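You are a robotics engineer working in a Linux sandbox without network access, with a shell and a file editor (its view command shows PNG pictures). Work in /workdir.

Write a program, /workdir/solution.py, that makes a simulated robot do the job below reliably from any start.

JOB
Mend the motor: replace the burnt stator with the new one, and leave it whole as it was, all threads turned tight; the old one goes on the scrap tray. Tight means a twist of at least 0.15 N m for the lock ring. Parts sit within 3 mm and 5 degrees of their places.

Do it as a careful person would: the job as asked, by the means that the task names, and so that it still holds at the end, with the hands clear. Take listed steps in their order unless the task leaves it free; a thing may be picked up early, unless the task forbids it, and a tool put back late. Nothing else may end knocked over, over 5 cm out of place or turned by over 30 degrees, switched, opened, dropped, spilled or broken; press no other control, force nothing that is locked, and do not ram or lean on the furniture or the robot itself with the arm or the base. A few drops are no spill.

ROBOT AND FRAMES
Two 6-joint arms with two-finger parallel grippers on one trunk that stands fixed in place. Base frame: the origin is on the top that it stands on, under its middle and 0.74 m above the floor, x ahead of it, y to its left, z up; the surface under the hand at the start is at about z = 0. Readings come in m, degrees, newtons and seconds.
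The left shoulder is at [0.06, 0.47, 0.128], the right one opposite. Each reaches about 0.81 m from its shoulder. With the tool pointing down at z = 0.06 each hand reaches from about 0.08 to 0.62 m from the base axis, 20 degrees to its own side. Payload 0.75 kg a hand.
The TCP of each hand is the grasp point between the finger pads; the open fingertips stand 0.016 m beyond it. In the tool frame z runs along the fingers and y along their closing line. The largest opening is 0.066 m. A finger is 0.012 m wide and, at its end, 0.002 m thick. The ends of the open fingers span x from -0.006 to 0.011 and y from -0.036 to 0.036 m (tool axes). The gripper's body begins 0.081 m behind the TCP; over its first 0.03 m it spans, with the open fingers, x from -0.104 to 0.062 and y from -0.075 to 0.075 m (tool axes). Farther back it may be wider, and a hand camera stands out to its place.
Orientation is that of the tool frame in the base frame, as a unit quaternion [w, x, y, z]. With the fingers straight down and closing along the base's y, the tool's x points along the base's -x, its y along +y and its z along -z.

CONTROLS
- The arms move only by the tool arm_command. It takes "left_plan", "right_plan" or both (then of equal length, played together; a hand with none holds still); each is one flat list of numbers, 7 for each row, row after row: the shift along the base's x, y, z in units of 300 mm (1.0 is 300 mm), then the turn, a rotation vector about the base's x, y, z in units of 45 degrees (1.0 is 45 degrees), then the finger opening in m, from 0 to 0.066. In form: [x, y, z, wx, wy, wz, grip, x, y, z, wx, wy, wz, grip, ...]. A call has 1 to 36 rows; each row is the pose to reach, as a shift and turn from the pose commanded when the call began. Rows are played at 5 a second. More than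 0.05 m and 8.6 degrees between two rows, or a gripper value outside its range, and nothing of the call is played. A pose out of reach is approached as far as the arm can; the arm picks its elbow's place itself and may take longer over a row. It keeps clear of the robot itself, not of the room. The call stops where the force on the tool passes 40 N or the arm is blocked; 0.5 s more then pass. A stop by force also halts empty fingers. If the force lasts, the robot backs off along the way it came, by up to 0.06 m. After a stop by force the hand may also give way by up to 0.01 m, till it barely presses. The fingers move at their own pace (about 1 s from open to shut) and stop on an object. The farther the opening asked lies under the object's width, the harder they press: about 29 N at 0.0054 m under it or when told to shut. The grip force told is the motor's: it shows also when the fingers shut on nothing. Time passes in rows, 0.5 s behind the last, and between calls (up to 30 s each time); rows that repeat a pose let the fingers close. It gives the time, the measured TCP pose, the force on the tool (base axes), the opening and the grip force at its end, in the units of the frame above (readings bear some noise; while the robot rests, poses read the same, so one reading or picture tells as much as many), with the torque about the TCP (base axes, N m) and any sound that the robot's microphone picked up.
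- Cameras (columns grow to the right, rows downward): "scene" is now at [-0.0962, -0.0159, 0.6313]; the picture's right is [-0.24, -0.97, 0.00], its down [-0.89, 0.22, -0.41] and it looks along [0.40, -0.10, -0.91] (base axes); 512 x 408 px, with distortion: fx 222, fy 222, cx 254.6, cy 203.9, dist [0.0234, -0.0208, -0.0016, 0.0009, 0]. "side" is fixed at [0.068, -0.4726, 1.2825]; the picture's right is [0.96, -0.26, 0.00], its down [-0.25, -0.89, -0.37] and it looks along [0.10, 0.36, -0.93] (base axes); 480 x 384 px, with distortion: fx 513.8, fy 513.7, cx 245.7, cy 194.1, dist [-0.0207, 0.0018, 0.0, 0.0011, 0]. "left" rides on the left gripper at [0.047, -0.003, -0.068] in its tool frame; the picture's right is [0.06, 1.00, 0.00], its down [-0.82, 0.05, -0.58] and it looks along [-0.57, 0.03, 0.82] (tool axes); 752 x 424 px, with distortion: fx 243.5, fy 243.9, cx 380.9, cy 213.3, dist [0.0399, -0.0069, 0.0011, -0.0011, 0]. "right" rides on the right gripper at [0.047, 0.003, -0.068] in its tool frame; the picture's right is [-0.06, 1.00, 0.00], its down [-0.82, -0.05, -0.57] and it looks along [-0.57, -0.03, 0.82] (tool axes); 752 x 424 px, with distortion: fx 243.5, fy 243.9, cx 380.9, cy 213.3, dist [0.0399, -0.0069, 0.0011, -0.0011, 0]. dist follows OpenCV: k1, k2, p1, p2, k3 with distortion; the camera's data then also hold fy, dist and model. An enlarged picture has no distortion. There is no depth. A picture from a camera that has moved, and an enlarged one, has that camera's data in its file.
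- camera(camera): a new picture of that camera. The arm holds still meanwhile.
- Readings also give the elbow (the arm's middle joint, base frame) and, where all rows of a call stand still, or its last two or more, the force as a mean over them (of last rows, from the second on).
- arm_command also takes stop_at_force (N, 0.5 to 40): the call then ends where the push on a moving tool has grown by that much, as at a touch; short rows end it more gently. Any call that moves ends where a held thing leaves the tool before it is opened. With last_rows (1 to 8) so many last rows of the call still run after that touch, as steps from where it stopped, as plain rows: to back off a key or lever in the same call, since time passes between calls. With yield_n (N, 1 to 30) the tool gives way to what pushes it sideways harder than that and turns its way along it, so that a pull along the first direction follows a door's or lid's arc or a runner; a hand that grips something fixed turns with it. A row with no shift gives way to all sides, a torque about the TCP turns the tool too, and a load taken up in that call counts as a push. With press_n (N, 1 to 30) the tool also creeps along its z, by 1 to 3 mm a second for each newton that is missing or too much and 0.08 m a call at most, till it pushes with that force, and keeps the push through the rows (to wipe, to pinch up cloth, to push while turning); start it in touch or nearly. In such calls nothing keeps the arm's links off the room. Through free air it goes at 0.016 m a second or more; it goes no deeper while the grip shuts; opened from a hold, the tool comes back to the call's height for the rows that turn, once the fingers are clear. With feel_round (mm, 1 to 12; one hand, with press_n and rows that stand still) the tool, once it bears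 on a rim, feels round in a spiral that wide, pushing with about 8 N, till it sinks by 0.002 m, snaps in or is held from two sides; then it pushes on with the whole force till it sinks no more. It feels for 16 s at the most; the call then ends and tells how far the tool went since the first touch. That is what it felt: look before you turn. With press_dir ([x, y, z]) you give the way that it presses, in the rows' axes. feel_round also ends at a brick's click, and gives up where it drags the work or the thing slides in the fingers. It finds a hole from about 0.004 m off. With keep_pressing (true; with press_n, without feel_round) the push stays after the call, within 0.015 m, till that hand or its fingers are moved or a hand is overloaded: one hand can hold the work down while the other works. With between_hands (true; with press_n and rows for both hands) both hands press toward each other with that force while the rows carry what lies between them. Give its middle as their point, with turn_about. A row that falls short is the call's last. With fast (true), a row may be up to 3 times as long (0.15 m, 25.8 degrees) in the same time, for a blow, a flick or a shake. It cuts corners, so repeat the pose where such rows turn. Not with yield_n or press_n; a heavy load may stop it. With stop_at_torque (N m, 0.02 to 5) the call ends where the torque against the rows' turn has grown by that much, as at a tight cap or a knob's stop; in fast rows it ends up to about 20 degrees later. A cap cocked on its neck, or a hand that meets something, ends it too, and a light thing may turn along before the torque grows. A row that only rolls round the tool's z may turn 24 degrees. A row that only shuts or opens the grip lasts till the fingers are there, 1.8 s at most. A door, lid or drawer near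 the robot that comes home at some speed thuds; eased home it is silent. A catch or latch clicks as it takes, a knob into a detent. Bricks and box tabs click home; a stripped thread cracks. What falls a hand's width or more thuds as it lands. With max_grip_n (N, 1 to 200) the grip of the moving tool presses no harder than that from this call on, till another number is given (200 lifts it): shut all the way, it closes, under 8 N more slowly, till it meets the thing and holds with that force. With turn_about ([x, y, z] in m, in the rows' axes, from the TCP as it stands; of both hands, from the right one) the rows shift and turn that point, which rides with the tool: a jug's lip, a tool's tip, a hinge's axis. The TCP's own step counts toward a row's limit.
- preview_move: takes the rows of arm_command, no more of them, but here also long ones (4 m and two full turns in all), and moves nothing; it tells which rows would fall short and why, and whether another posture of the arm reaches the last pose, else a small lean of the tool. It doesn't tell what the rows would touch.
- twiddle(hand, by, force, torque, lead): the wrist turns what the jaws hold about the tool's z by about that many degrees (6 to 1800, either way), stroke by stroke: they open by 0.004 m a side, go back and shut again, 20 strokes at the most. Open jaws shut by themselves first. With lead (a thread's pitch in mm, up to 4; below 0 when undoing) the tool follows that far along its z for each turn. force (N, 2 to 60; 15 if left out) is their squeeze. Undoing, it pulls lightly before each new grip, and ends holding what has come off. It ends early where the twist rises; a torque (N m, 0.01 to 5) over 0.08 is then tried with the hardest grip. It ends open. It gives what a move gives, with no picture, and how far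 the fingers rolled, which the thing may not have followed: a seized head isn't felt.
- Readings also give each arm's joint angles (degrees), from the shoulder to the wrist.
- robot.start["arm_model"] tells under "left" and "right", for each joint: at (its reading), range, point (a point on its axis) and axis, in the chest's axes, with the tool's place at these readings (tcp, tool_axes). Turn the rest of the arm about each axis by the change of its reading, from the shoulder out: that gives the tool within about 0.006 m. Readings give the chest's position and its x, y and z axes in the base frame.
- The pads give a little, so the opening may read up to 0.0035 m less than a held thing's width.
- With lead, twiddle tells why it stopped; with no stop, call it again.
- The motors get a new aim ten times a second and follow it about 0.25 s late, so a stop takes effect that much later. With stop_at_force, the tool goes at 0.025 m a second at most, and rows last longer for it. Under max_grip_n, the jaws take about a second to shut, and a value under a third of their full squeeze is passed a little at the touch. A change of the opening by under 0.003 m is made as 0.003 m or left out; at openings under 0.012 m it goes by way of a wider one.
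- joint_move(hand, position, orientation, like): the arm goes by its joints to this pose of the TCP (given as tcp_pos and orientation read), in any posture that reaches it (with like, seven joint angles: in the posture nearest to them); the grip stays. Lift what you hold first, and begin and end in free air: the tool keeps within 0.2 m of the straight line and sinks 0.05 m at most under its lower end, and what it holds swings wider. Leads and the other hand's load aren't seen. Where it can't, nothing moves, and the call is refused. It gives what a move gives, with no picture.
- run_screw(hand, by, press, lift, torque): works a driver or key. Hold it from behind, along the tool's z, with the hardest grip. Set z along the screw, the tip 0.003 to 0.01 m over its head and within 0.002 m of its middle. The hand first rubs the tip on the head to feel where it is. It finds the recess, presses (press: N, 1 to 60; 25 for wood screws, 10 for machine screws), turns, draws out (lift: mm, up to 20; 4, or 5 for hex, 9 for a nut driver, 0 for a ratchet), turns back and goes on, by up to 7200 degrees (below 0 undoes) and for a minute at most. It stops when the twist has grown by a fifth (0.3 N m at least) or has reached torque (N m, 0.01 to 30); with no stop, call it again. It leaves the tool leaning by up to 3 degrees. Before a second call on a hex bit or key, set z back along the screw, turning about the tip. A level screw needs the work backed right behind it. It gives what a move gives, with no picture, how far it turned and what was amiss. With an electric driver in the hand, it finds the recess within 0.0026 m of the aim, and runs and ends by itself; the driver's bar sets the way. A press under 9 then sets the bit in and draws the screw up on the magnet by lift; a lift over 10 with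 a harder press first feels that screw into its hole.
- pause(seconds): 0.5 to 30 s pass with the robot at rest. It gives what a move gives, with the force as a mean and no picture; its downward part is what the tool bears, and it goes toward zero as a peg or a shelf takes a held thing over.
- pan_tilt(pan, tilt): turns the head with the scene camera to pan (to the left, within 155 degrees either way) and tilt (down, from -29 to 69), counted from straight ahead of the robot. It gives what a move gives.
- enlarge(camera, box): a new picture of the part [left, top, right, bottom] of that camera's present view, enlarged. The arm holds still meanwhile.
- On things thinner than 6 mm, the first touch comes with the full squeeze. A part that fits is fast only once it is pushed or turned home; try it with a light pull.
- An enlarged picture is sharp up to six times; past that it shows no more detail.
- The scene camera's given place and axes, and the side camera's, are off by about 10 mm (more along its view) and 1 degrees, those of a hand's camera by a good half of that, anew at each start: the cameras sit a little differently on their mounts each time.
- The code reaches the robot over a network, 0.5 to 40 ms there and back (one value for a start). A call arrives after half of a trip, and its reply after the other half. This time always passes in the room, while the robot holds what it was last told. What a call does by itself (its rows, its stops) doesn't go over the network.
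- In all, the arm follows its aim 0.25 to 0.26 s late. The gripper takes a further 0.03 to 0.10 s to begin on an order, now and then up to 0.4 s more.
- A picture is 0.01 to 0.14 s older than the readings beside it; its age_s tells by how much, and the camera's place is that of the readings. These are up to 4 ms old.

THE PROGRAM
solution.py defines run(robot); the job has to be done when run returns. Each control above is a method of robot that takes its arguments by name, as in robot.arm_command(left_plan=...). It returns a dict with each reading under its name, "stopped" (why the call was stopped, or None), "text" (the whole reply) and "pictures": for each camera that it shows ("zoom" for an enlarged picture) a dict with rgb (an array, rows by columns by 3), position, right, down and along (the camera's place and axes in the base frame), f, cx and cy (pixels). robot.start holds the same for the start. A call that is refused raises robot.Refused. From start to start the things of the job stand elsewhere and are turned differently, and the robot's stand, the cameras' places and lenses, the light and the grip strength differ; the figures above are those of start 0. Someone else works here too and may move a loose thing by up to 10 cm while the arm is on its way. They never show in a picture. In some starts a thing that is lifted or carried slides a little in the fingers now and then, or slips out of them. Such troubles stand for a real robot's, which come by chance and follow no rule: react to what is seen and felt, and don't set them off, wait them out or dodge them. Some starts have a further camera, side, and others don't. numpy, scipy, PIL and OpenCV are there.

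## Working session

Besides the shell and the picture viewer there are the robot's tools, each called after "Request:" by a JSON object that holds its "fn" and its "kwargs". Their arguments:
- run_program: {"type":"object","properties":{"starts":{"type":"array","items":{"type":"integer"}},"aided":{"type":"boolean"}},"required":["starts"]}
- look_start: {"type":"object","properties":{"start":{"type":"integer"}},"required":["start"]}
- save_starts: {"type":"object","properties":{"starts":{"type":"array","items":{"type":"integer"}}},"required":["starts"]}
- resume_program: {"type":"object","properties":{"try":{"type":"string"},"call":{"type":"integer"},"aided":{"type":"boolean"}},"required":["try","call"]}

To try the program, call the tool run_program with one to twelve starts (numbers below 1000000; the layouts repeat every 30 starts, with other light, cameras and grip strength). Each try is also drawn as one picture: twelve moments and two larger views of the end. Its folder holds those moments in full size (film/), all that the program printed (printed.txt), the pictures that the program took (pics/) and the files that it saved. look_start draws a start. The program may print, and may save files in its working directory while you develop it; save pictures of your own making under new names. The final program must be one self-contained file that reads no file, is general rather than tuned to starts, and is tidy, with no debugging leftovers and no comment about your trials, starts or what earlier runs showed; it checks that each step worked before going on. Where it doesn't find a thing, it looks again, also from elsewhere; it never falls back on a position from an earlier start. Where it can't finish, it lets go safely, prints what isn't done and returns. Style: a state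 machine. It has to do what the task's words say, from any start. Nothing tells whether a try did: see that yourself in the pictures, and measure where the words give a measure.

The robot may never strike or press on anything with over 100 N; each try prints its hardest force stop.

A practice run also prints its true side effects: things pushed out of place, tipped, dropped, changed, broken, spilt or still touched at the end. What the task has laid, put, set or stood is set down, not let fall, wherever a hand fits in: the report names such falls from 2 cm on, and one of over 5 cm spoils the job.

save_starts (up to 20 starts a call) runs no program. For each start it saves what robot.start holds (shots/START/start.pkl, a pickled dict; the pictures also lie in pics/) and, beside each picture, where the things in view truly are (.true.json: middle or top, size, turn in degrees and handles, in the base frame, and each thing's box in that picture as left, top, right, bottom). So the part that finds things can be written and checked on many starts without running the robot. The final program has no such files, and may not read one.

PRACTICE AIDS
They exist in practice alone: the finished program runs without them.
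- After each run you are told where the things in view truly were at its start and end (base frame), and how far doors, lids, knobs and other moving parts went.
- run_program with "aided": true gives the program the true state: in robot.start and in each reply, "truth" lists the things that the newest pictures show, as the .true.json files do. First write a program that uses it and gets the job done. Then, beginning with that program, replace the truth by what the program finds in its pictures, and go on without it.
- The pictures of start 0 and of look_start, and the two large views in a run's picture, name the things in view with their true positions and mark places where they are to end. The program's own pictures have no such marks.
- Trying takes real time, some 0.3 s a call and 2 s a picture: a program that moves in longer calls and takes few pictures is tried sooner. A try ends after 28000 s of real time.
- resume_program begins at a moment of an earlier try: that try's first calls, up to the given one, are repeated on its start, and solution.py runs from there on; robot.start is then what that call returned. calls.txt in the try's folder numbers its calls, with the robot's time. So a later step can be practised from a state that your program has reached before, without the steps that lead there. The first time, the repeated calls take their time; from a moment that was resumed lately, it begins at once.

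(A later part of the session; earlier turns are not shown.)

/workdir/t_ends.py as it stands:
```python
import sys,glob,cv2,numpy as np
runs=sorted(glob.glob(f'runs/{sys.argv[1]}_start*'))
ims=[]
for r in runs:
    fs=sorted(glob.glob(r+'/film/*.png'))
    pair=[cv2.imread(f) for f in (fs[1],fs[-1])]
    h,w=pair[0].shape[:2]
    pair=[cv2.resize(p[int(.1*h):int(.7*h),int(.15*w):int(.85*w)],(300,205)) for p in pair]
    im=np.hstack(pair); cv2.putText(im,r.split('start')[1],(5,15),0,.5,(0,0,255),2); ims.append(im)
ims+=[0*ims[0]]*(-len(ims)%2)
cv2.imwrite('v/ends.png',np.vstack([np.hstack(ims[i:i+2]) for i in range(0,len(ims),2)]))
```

View /workdir/v/ends.png

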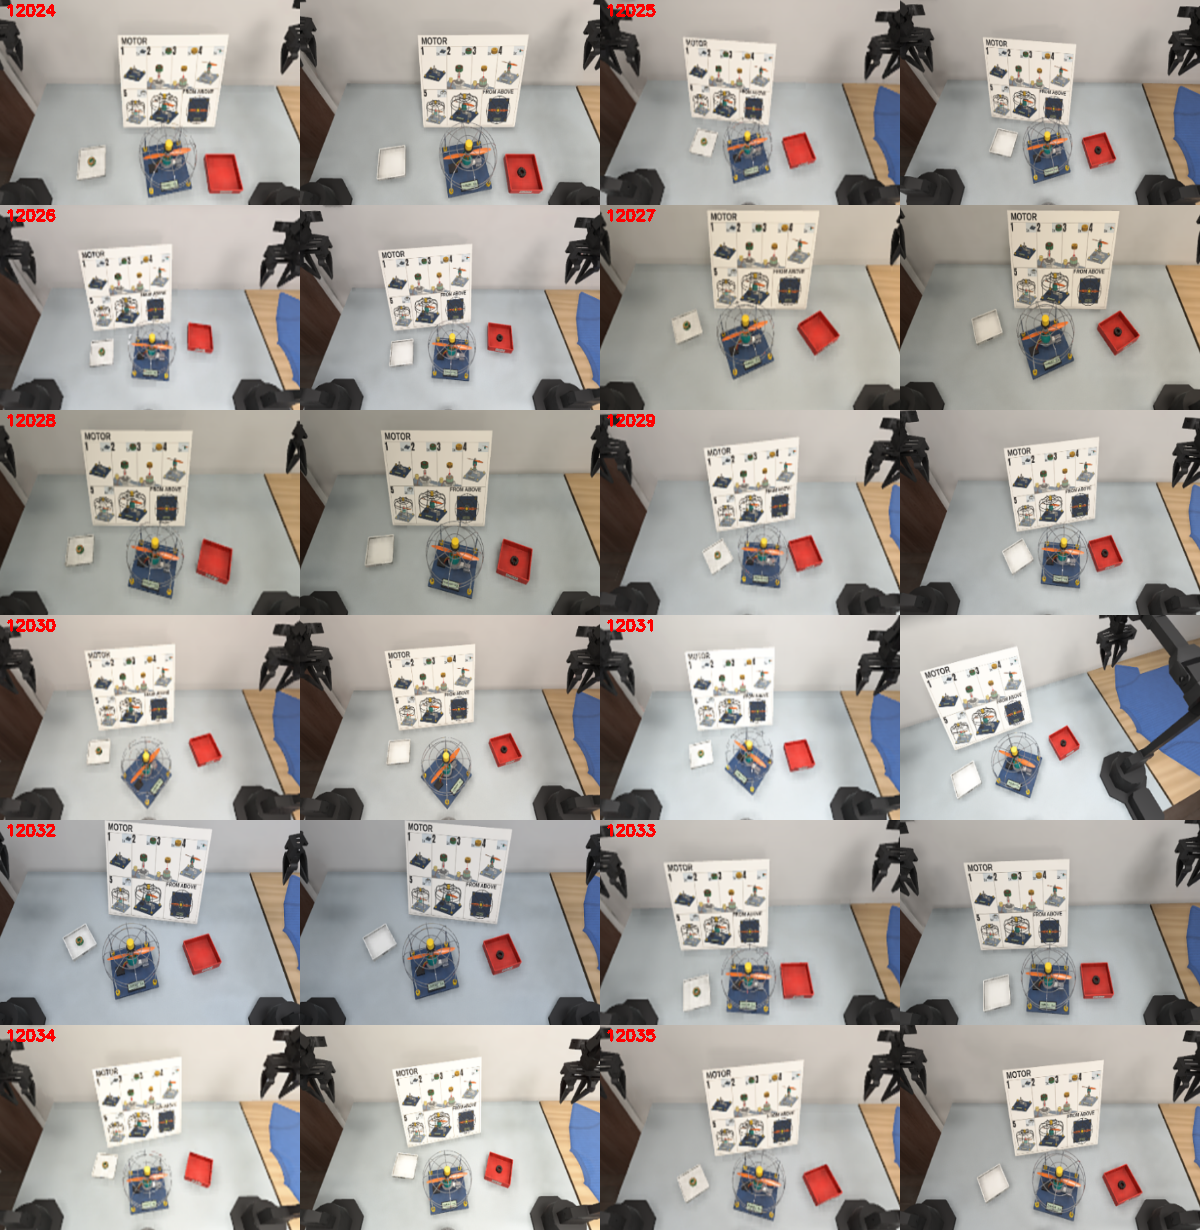

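View /workdir/v/a.png

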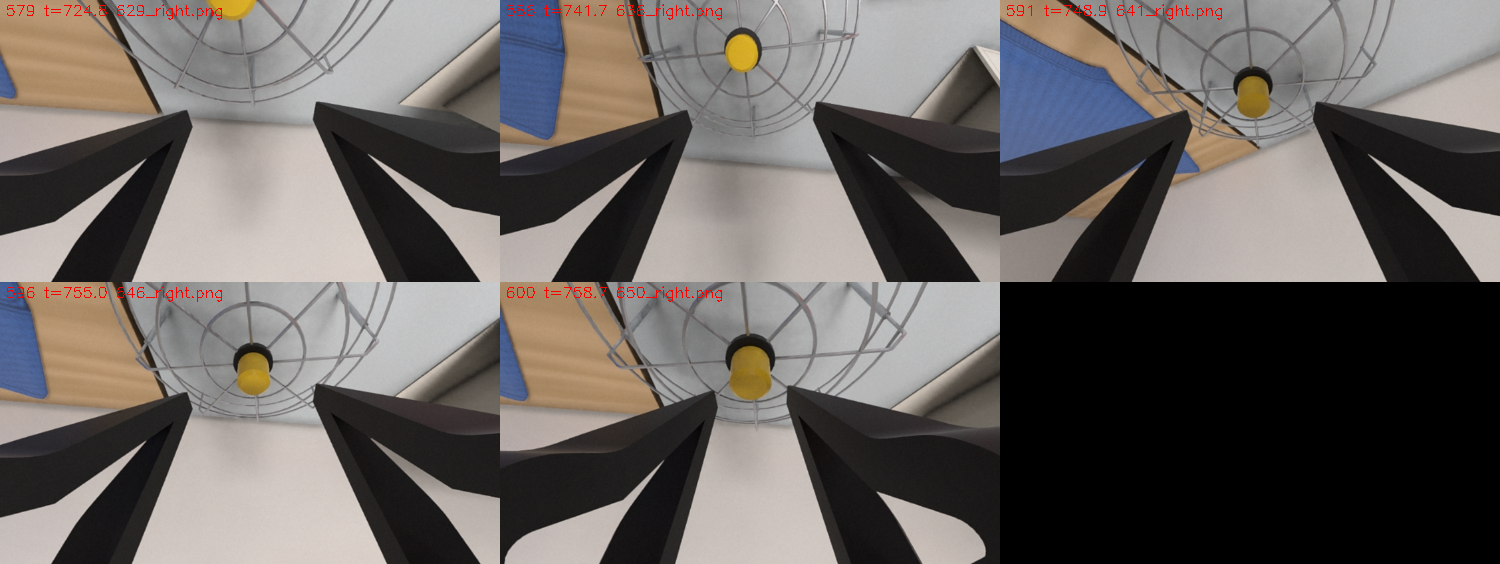

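View /workdir/runs/083_start12031/film.png

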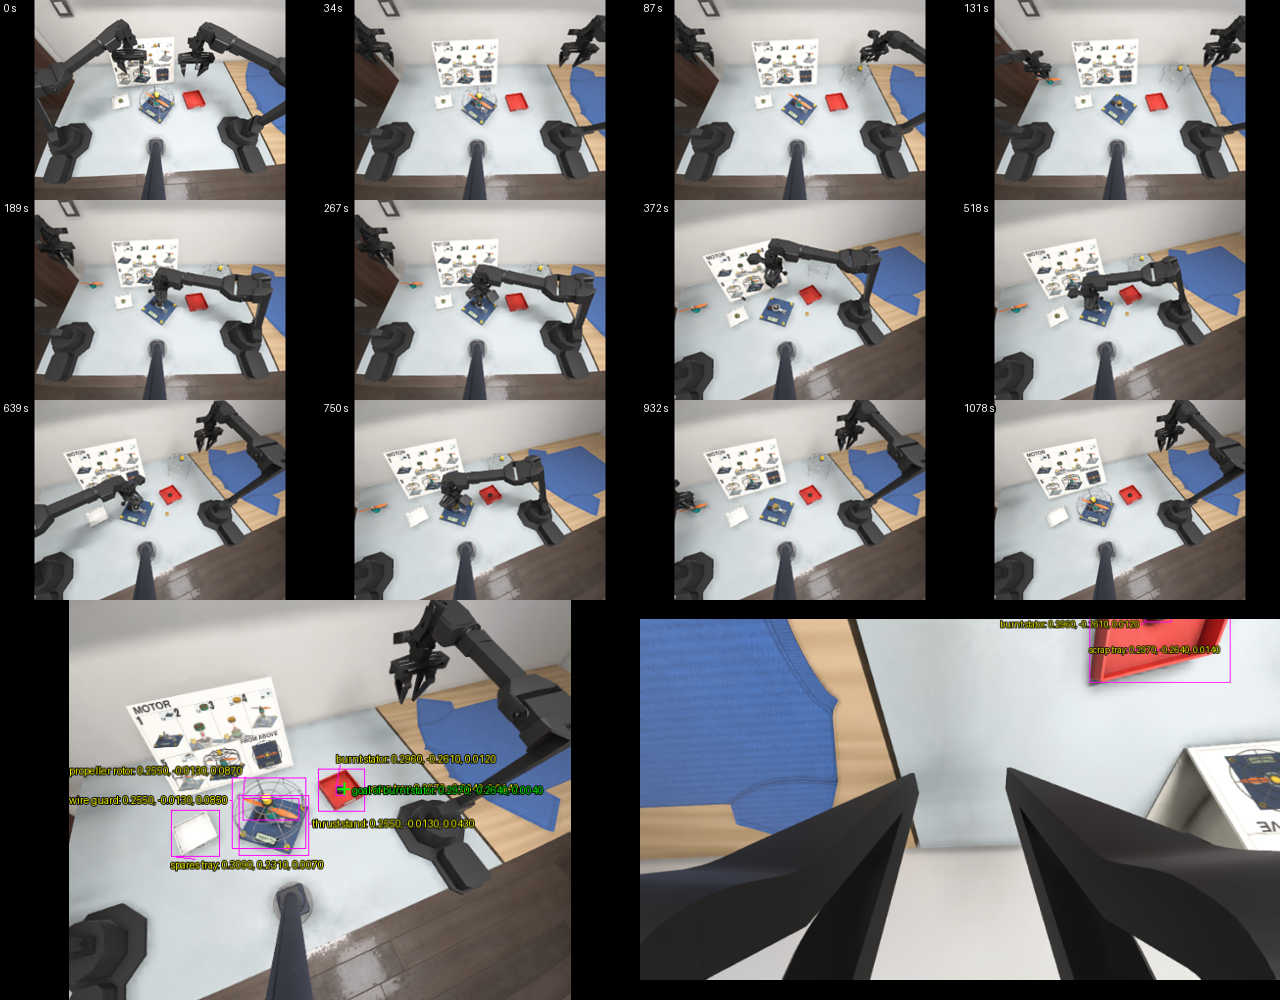

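Request:
{"fn": "run_program", "kwargs": {"starts": [12036,12037,12038,12039,12040,12041,12042,12043,12044,12045,12046,12047]}}

```text
start 12036: the program ran to its end; ended at 732 s after 592 calls; force stops 0; side effects: none; picture: runs/084_start12036/film.png
truly, at the start (base frame, m): thrust stand middle [0.204, -0.094, 0.043], turned -100.0 degrees; new stator middle [0.347, 0.223, 0.012], turned -73.0 degrees; lock ring middle [0.204, -0.094, 0.08], turned -100.0 degrees; propeller rotor middle [0.204, -0.094, 0.087], turned -100.0 degrees; wire guard middle [0.204, -0.094, 0.085], turned -100.0 degrees; scrap tray top [0.262, -0.297, 0.004], turned -84.0 degrees; scrap tray middle [0.262, -0.297, 0.014], turned -84.0 degrees; motor leaflet middle [0.476, -0.152, 0.133], turned -92.0 degrees; spares tray middle [0.347, 0.223, 0.007], turned -73.0 degrees
truly, at the end (base frame, m): thrust stand middle [0.204, -0.094, 0.043], turned -100.0 degrees; new stator middle [0.204, -0.094, 0.069], turned -131.0 degrees; lock ring middle [0.204, -0.094, 0.08], turned -109.0 degrees; propeller rotor middle [0.204, -0.094, 0.087], turned -99.0 degrees; wire guard middle [0.204, -0.094, 0.085], turned -100.0 degrees; burnt stator middle [0.263, -0.299, 0.012], turned -75.0 degrees; scrap tray top [0.262, -0.297, 0.004], turned -84.0 degrees; scrap tray middle [0.262, -0.297, 0.014], turned -84.0 degrees; spares tray middle [0.347, 0.223, 0.007], turned -73.0 degrees; motor leaflet middle [0.476, -0.152, 0.133], turned -92.0 degrees

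start 12037: the program ran to its end; ended at 730 s after 602 calls; force stops 0; side effects: none; picture: runs/084_start12037/film.png
truly, at the start (base frame, m): thrust stand middle [0.192, 0.038, 0.043], turned -82.0 degrees; new stator middle [0.284, 0.249, 0.012], turned -75.0 degrees; propeller rotor middle [0.192, 0.038, 0.087], turned -82.0 degrees; wire guard middle [0.192, 0.038, 0.085], turned -82.0 degrees; scrap tray top [0.317, -0.202, 0.004], turned -107.0 degrees; scrap tray middle [0.317, -0.202, 0.014], turned -107.0 degrees; spares tray middle [0.284, 0.249, 0.007], turned -75.0 degrees; motor leaflet middle [0.53, 0.089, 0.133], turned -87.0 degrees
truly, at the end (base frame, m): thrust stand middle [0.192, 0.038, 0.043], turned -82.0 degrees; new stator middle [0.192, 0.038, 0.069], turned -113.0 degrees; lock ring middle [0.192, 0.038, 0.08], turned -155.0 degrees; propeller rotor middle [0.192, 0.038, 0.087], turned -83.0 degrees; wire guard middle [0.192, 0.038, 0.085], turned -82.0 degrees; burnt stator middle [0.315, -0.202, 0.012], turned 179.0 degrees; scrap tray top [0.317, -0.202, 0.004], turned -107.0 degrees; spares tray middle [0.284, 0.249, 0.007], turned -75.0 degrees; scrap tray middle [0.317, -0.202, 0.014], turned -107.0 degrees; motor leaflet middle [0.53, 0.089, 0.133], turned -87.0 degrees

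start 12038: the program ran to its end; ended at 727 s after 600 calls; force stops 0; side effects: none; picture: runs/084_start12038/film.png
truly, at the start (base frame, m): thrust stand middle [0.243, -0.026, 0.043], turned -114.0 degrees; new stator middle [0.295, 0.237, 0.012], turned -72.0 degrees; propeller rotor middle [0.243, -0.026, 0.087], turned -114.0 degrees; wire guard middle [0.243, -0.026, 0.085], turned -114.0 degrees; scrap tray top [0.367, -0.334, 0.004], turned -83.0 degrees; motor leaflet middle [0.539, 0.035, 0.133], turned -83.0 degrees; spares tray middle [0.295, 0.237, 0.007], turned -72.0 degrees; scrap tray middle [0.367, -0.334, 0.014], turned -83.0 degrees
truly, at the end (base frame, m): thrust stand middle [0.243, -0.026, 0.043], turned -114.0 degrees; new stator middle [0.243, -0.025, 0.069], turned -85.0 degrees; lock ring middle [0.243, -0.026, 0.08], turned 170.0 degrees; propeller rotor middle [0.243, -0.026, 0.087], turned -113.0 degrees; wire guard middle [0.243, -0.026, 0.085], turned -114.0 degrees; burnt stator middle [0.367, -0.336, 0.012], turned -135.0 degrees; scrap tray top [0.367, -0.334, 0.004], turned -83.0 degrees; scrap tray middle [0.367, -0.334, 0.014], turned -83.0 degrees; spares tray middle [0.295, 0.237, 0.007], turned -72.0 degrees

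start 12039: the program ran to its end; ended at 731 s after 600 calls; force stops 0; side effects: none; picture: runs/084_start12039/film.png
truly, at the start (base frame, m): thrust stand middle [0.221, -0.063, 0.043], turned -103.0 degrees; new stator middle [0.255, 0.214, 0.012], turned -96.0 degrees; propeller rotor middle [0.221, -0.063, 0.087], turned -103.0 degrees; wire guard middle [0.221, -0.063, 0.085], turned -103.0 degrees; burnt stator middle [0.221, -0.063, 0.069], turned -103.0 degrees; scrap tray top [0.25, -0.29, 0.004], turned -124.0 degrees; motor leaflet middle [0.484, -0.07, 0.133], turned -87.0 degrees; spares tray middle [0.255, 0.214, 0.007], turned -96.0 degrees; scrap tray middle [0.25, -0.29, 0.014], turned -124.0 degrees
truly, at the end (base frame, m): thrust stand middle [0.221, -0.063, 0.043], turned -103.0 degrees; new stator middle [0.22, -0.063, 0.069], turned -104.0 degrees; lock ring middle [0.221, -0.063, 0.08], turned -130.0 degrees; propeller rotor middle [0.221, -0.063, 0.087], turned -102.0 degrees; wire guard middle [0.221, -0.063, 0.085], turned -103.0 degrees; burnt stator middle [0.252, -0.292, 0.012], turned -91.0 degrees; scrap tray top [0.25, -0.289, 0.004], turned -124.0 degrees; scrap tray middle [0.25, -0.289, 0.014], turned -124.0 degrees; spares tray middle [0.255, 0.214, 0.007], turned -96.0 degrees

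start 12040: the program ran to its end; ended at 818 s after 651 calls; force stops 0; side effects: none; picture: runs/084_start12040/film.png
truly, at the start (base frame, m): thrust stand middle [0.26, 0.037, 0.043], turned -93.0 degrees; new stator middle [0.275, 0.28, 0.012], turned -125.0 degrees; lock ring middle [0.26, 0.037, 0.08], turned -93.0 degrees; propeller rotor middle [0.26, 0.037, 0.087], turned -93.0 degrees; wire guard middle [0.26, 0.037, 0.085], turned -93.0 degrees; burnt stator middle [0.26, 0.037, 0.069], turned -93.0 degrees; scrap tray top [0.288, -0.206, 0.004], turned -98.0 degrees; motor leaflet middle [0.516, -0.085, 0.133], turned -93.0 degrees; scrap tray middle [0.288, -0.206, 0.014], turned -98.0 degrees; spares tray middle [0.275, 0.28, 0.007], turned -125.0 degrees
truly, at the end (base frame, m): thrust stand middle [0.26, 0.037, 0.043], turned -93.0 degrees; new stator middle [0.26, 0.036, 0.069], turned -124.0 degrees; lock ring middle [0.26, 0.037, 0.08], turned -136.0 degrees; propeller rotor middle [0.26, 0.037, 0.087], turned -92.0 degrees; wire guard middle [0.26, 0.037, 0.085], turned -93.0 degrees; burnt stator middle [0.29, -0.205, 0.012], turned -75.0 degrees; scrap tray top [0.288, -0.205, 0.004], turned -98.0 degrees; spares tray middle [0.274, 0.28, 0.007], turned -125.0 degrees; scrap tray middle [0.288, -0.205, 0.014], turned -98.0 degrees
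Trying to put the burnt stator on the scrap tray: the right arm was stopped: stopped in row 2 (right hand): the held thing left the tool; the commanded pose is now the measured one.
Trying to fit the new stator: the left arm was stopped: stopped in row 3 (left hand): the held thing left the tool; the commanded pose is now the measured one.

start 12041: the program ran to its end; ended at 979 s after 799 calls; force stops 0; side effects: none; picture: runs/084_start12041/film.png
truly, at the start (base frame, m): thrust stand middle [0.285, -0.005, 0.043], turned -140.0 degrees; new stator middle [0.352, 0.252, 0.012], turned -65.0 degrees; lock ring middle [0.285, -0.005, 0.08], turned -140.0 degrees; propeller rotor middle [0.285, -0.005, 0.087], turned -140.0 degrees; wire guard middle [0.285, -0.005, 0.085], turned -140.0 degrees; scrap tray top [0.278, -0.267, 0.004], turned -51.0 degrees; spares tray middle [0.352, 0.252, 0.007], turned -65.0 degrees; scrap tray middle [0.278, -0.267, 0.014], turned -51.0 degrees; motor leaflet middle [0.554, -0.075, 0.133], turned -89.0 degrees
truly, at the end (base frame, m): thrust stand middle [0.285, -0.005, 0.043], turned -140.0 degrees; new stator middle [0.284, -0.006, 0.069], turned -26.0 degrees; lock ring middle [0.285, -0.005, 0.08], turned 49.0 degrees; propeller rotor middle [0.285, -0.005, 0.087], turned -141.0 degrees; wire guard middle [0.285, -0.005, 0.085], turned -140.0 degrees; burnt stator middle [0.278, -0.268, 0.012], turned -165.0 degrees; scrap tray top [0.278, -0.267, 0.004], turned -51.0 degrees; scrap tray middle [0.278, -0.267, 0.014], turned -51.0 degrees; spares tray middle [0.352, 0.252, 0.007], turned -65.0 degrees
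Trying to put the burnt stator on the scrap tray: the right arm was stopped: stopped in row 2 (right hand): the held thing left the tool; the commanded pose is now the measured one.

start 12042: the program ran to its end; ended at 725 s after 592 calls; force stops 0; side effects: none; picture: runs/084_start12042/film.png
truly, at the start (base frame, m): thrust stand middle [0.196, 0.067, 0.043], turned -110.0 degrees; new stator middle [0.247, 0.282, 0.012], turned -76.0 degrees; propeller rotor middle [0.196, 0.067, 0.087], turned -110.0 degrees; wire guard middle [0.196, 0.067, 0.085], turned -110.0 degrees; scrap tray top [0.212, -0.177, 0.004], turned -86.0 degrees; motor leaflet middle [0.466, 0.085, 0.133], turned -91.0 degrees; scrap tray middle [0.212, -0.177, 0.014], turned -86.0 degrees; spares tray middle [0.247, 0.282, 0.007], turned -76.0 degrees
truly, at the end (base frame, m): thrust stand middle [0.196, 0.067, 0.043], turned -110.0 degrees; new stator middle [0.196, 0.066, 0.069], turned -21.0 degrees; lock ring middle [0.196, 0.067, 0.08], turned -144.0 degrees; propeller rotor middle [0.196, 0.067, 0.087], turned -111.0 degrees; wire guard middle [0.196, 0.067, 0.085], turned -110.0 degrees; burnt stator middle [0.216, -0.181, 0.012], turned -151.0 degrees; scrap tray top [0.212, -0.177, 0.004], turned -86.0 degrees; spares tray middle [0.247, 0.282, 0.007], turned -76.0 degrees; scrap tray middle [0.212, -0.177, 0.014], turned -86.0 degrees; motor leaflet middle [0.466, 0.085, 0.133], turned -91.0 degrees

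start 12043: the program ran to its end; ended at 747 s after 609 calls; force stops 0; side effects: none; picture: runs/084_start12043/film.png
truly, at the start (base frame, m): thrust stand middle [0.306, -0.054, 0.043], turned -102.0 degrees; new stator middle [0.343, 0.178, 0.012], turned -109.0 degrees; lock ring middle [0.306, -0.054, 0.08], turned -102.0 degrees; propeller rotor middle [0.306, -0.054, 0.087], turned -102.0 degrees; wire guard middle [0.306, -0.054, 0.085], turned -102.0 degrees; burnt stator middle [0.306, -0.054, 0.069], turned -102.0 degrees; scrap tray top [0.288, -0.309, 0.004], turned -73.0 degrees; spares tray middle [0.343, 0.178, 0.007], turned -109.0 degrees; scrap tray middle [0.288, -0.309, 0.014], turned -73.0 degrees; motor leaflet middle [0.558, -0.029, 0.133], turned -87.0 degrees
truly, at the end (base frame, m): thrust stand middle [0.306, -0.054, 0.043], turned -102.0 degrees; new stator middle [0.307, -0.054, 0.069], turned -131.0 degrees; lock ring middle [0.306, -0.054, 0.08], turned -138.0 degrees; propeller rotor middle [0.306, -0.054, 0.087], turned -104.0 degrees; wire guard middle [0.306, -0.054, 0.085], turned -102.0 degrees; burnt stator middle [0.285, -0.308, 0.012], turned -136.0 degrees; scrap tray top [0.288, -0.309, 0.004], turned -73.0 degrees; scrap tray middle [0.288, -0.309, 0.014], turned -73.0 degrees; spares tray middle [0.343, 0.178, 0.007], turned -109.0 degrees

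start 12044: the program ran to its end; ended at 725 s after 597 calls; force stops 0; side effects: none; picture: runs/084_start12044/film.png
truly, at the start (base frame, m): thrust stand middle [0.263, 0.073, 0.043], turned -122.0 degrees; new stator middle [0.337, 0.332, 0.012], turned -108.0 degrees; lock ring middle [0.263, 0.073, 0.08], turned -122.0 degrees; propeller rotor middle [0.263, 0.073, 0.087], turned -122.0 degrees; wire guard middle [0.263, 0.073, 0.085], turned -122.0 degrees; scrap tray top [0.381, -0.225, 0.004], turned -102.0 degrees; scrap tray middle [0.381, -0.225, 0.014], turned -102.0 degrees; spares tray middle [0.337, 0.332, 0.007], turned -108.0 degrees; motor leaflet middle [0.542, 0.095, 0.133], turned -95.0 degrees
truly, at the end (base frame, m): thrust stand middle [0.263, 0.075, 0.043], turned -122.0 degrees; new stator middle [0.263, 0.075, 0.069], turned -122.0 degrees; lock ring middle [0.263, 0.075, 0.08], turned -153.0 degrees; propeller rotor middle [0.263, 0.075, 0.087], turned -124.0 degrees; wire guard middle [0.263, 0.075, 0.085], turned -122.0 degrees; burnt stator middle [0.379, -0.228, 0.012], turned -149.0 degrees; scrap tray top [0.381, -0.225, 0.004], turned -102.0 degrees; spares tray middle [0.337, 0.332, 0.007], turned -108.0 degrees; scrap tray middle [0.381, -0.225, 0.014], turned -102.0 degrees
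Trying to push the rotor on: the rotor isn't seen where it was expected.

start 12045: the program ran to its end; ended at 778 s after 625 calls; force stops 0; side effects: none; picture: runs/084_start12045/film.png
truly, at the start (base frame, m): thrust stand middle [0.25, -0.041, 0.043], turned -58.0 degrees; new stator middle [0.305, 0.226, 0.012], turned -104.0 degrees; lock ring middle [0.25, -0.041, 0.08], turned -58.0 degrees; propeller rotor middle [0.25, -0.041, 0.087], turned -58.0 degrees; wire guard middle [0.25, -0.041, 0.085], turned -58.0 degrees; burnt stator middle [0.25, -0.041, 0.069], turned -58.0 degrees; scrap tray top [0.263, -0.338, 0.004], turned -119.0 degrees; scrap tray middle [0.263, -0.338, 0.014], turned -119.0 degrees; spares tray middle [0.305, 0.226, 0.007], turned -104.0 degrees; motor leaflet middle [0.549, -0.009, 0.133], turned -86.0 degrees
truly, at the end (base frame, m): thrust stand middle [0.25, -0.041, 0.043], turned -58.0 degrees; new stator middle [0.25, -0.041, 0.069], turned -58.0 degrees; lock ring middle [0.25, -0.041, 0.08], turned -146.0 degrees; propeller rotor middle [0.25, -0.041, 0.087], turned -59.0 degrees; wire guard middle [0.25, -0.041, 0.085], turned -58.0 degrees; burnt stator middle [0.266, -0.336, 0.012], turned -75.0 degrees; scrap tray top [0.263, -0.338, 0.004], turned -119.0 degrees; scrap tray middle [0.263, -0.338, 0.014], turned -119.0 degrees; spares tray middle [0.305, 0.226, 0.007], turned -104.0 degrees
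Trying to take the guard off: the right arm was stopped: stopped in row 5 (right hand): the held thing left the tool; the commanded pose is now the measured one.

start 12046: the program ran to its end; ended at 812 s after 656 calls; force stops 0; side effects: none; picture: runs/084_start12046/film.png
truly, at the start (base frame, m): thrust stand middle [0.202, 0.023, 0.043], turned -115.0 degrees; new stator middle [0.24, 0.258, 0.012], turned -98.0 degrees; lock ring middle [0.202, 0.023, 0.08], turned -115.0 degrees; propeller rotor middle [0.202, 0.023, 0.087], turned -115.0 degrees; wire guard middle [0.202, 0.023, 0.085], turned -115.0 degrees; burnt stator middle [0.202, 0.023, 0.069], turned -115.0 degrees; scrap tray top [0.168, -0.249, 0.004], turned -122.0 degrees; motor leaflet middle [0.464, 0.005, 0.133], turned -88.0 degrees; scrap tray middle [0.168, -0.249, 0.014], turned -122.0 degrees; spares tray middle [0.24, 0.258, 0.007], turned -98.0 degrees
truly, at the end (base frame, m): thrust stand middle [0.202, 0.023, 0.043], turned -115.0 degrees; new stator middle [0.202, 0.023, 0.069], turned -114.0 degrees; lock ring middle [0.202, 0.023, 0.08], turned 2.0 degrees; propeller rotor middle [0.202, 0.023, 0.087], turned -114.0 degrees; wire guard middle [0.202, 0.023, 0.085], turned -115.0 degrees; burnt stator middle [0.169, -0.253, 0.012], turned -60.0 degrees; scrap tray top [0.168, -0.249, 0.004], turned -122.0 degrees; spares tray middle [0.24, 0.258, 0.007], turned -98.0 degrees; scrap tray middle [0.168, -0.249, 0.014], turned -122.0 degrees

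start 12047: the program ran to its end; ended at 723 s after 582 calls; force stops 0; side effects: none; picture: runs/084_start12047/film.png
truly, at the start (base frame, m): thrust stand middle [0.29, -0.036, 0.043], turned -142.0 degrees; new stator middle [0.33, 0.23, 0.012], turned -110.0 degrees; lock ring middle [0.29, -0.036, 0.08], turned -142.0 degrees; propeller rotor middle [0.29, -0.036, 0.087], turned -142.0 degrees; wire guard middle [0.29, -0.036, 0.085], turned -142.0 degrees; burnt stator middle [0.29, -0.036, 0.069], turned -142.0 degrees; scrap tray top [0.443, -0.311, 0.004], turned -106.0 degrees; spares tray middle [0.33, 0.23, 0.007], turned -110.0 degrees; scrap tray middle [0.443, -0.311, 0.014], turned -106.0 degrees; motor leaflet middle [0.564, 0.057, 0.133], turned -89.0 degrees
truly, at the end (base frame, m): thrust stand middle [0.29, -0.036, 0.043], turned -142.0 degrees; new stator middle [0.29, -0.036, 0.069], turned -81.0 degrees; lock ring middle [0.29, -0.036, 0.08], turned -165.0 degrees; propeller rotor middle [0.29, -0.036, 0.087], turned -142.0 degrees; wire guard middle [0.29, -0.036, 0.085], turned 38.0 degrees; burnt stator middle [0.445, -0.312, 0.012], turned 151.0 degrees; scrap tray top [0.443, -0.311, 0.004], turned -106.0 degrees; scrap tray middle [0.443, -0.311, 0.014], turned -106.0 degrees; spares tray middle [0.33, 0.23, 0.007], turned -110.0 degrees
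```

```bash
cd /workdir && python3 t_ends.py 084; python3 - <<'EOF'
import cv2
im=cv2.imread('/workdir/runs/084_start12047/film.png'); cv2.imwrite('/workdir/v/b.png',im[:600])
e=cv2.imread('/workdir/v/ends.png'); cv2.imwrite('/workdir/v/ends.png',cv2.resize(e,None,fx=.85,fy=.85,interpolation=cv2.INTER_AREA))
EOF
```

```text
(no output)
```

View /workdir/v/ends.png

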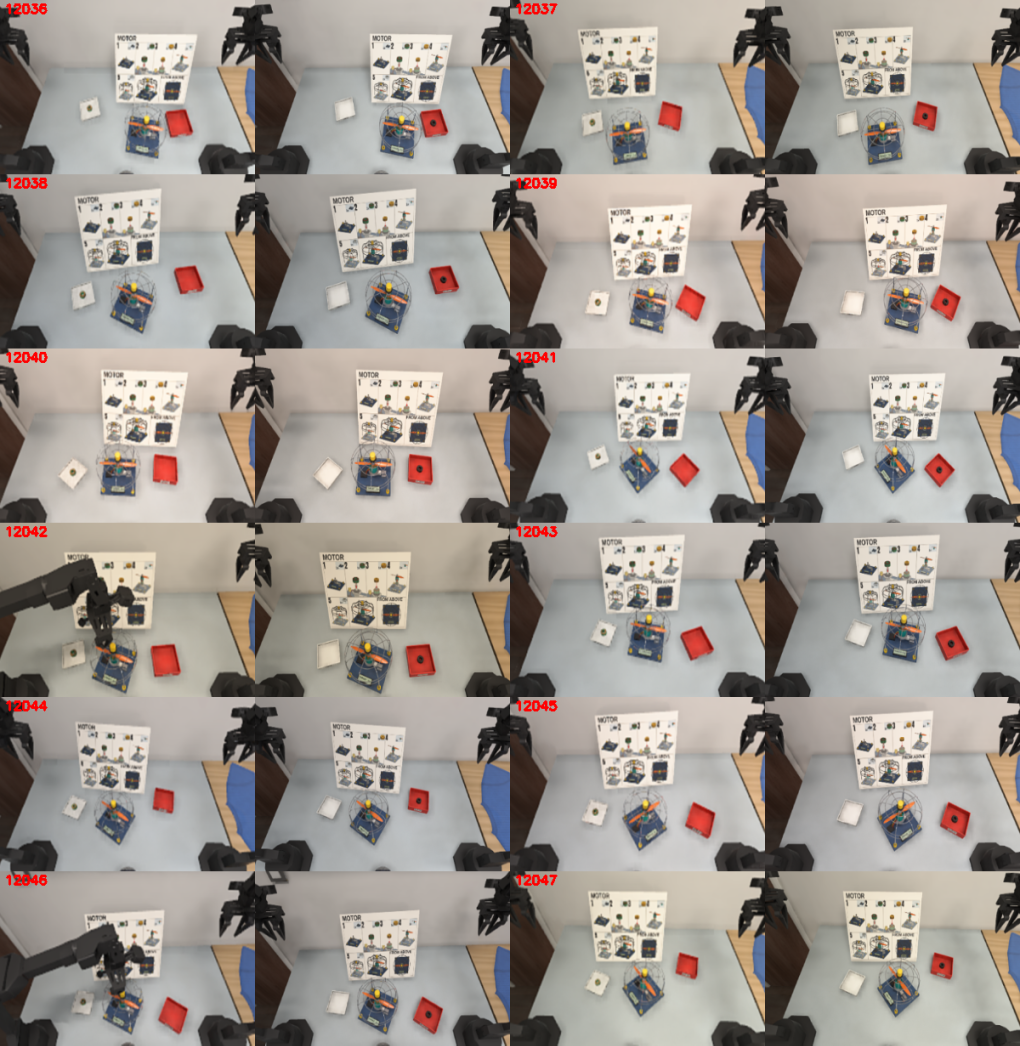

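View /workdir/v/b.png

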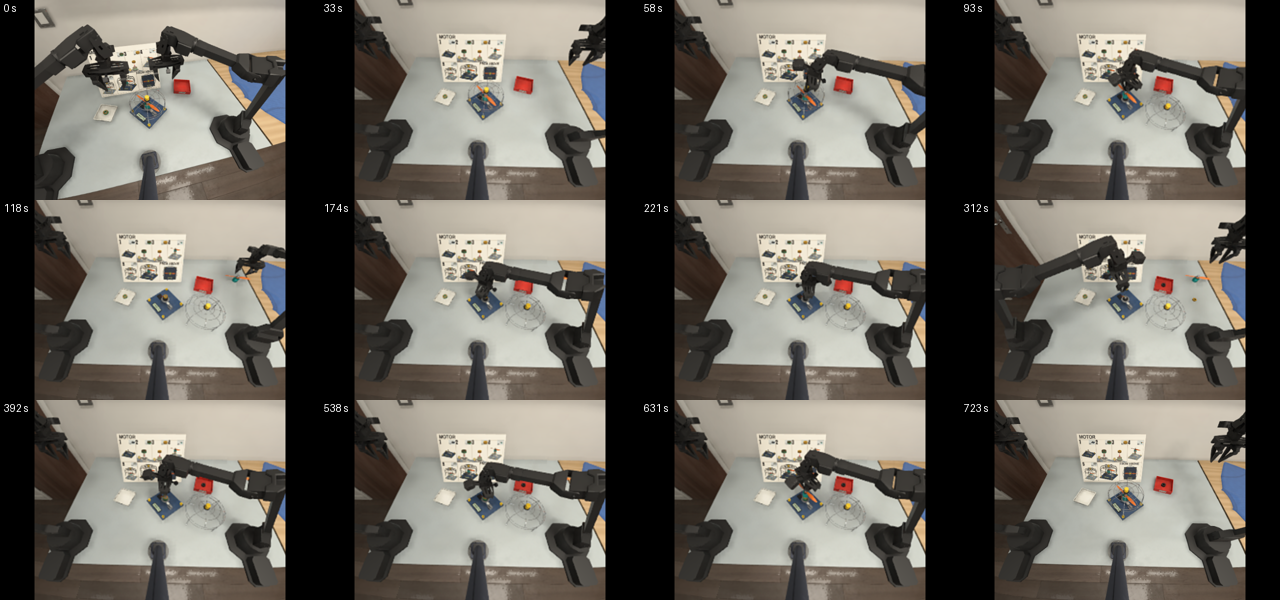

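```bash
cd /workdir && md5sum solution.py old/final_v13.py runs/083_start12024/solution.py runs/084_start12047/solution.py; grep -n -i "truth\|pickle\|open(\|trial\|debug\|todo\|earlier run\|start [0-9]" solution.py; grep -n "print(" solution.py; awk 'length>120' solution.py | wc -l; echo slips: $(cat runs/08[34]_*/printed.txt 2>/dev/null | grep -c "left the tool") in $(grep -l "left the tool" runs/08[34]_*/printed.txt | wc -l) tries; echo other:; grep -v "left the tool" runs/08[34]_*/printed.txt | grep -v ':$'
```

```text
5b42a8a554a47d3e37c620685a0e73f2  solution.py
5b42a8a554a47d3e37c620685a0e73f2  old/final_v13.py
5b42a8a554a47d3e37c620685a0e73f2  runs/083_start12024/solution.py
5b42a8a554a47d3e37c620685a0e73f2  runs/084_start12047/solution.py
1977:            print(f"Trying to {self.state.value}: {trouble}.")
1989:        print("Not done: " + "; ".join(step.value for step in STEPS[STEPS.index(self.step):]) + ".")
0
slips: 10 in 7 tries
other:
runs/083_start12025/printed.txt:Trying to push the guard on: the wire guard isn't seen where it was expected.
runs/084_start12044/printed.txt:Trying to push the rotor on: the rotor isn't seen where it was expected.
```

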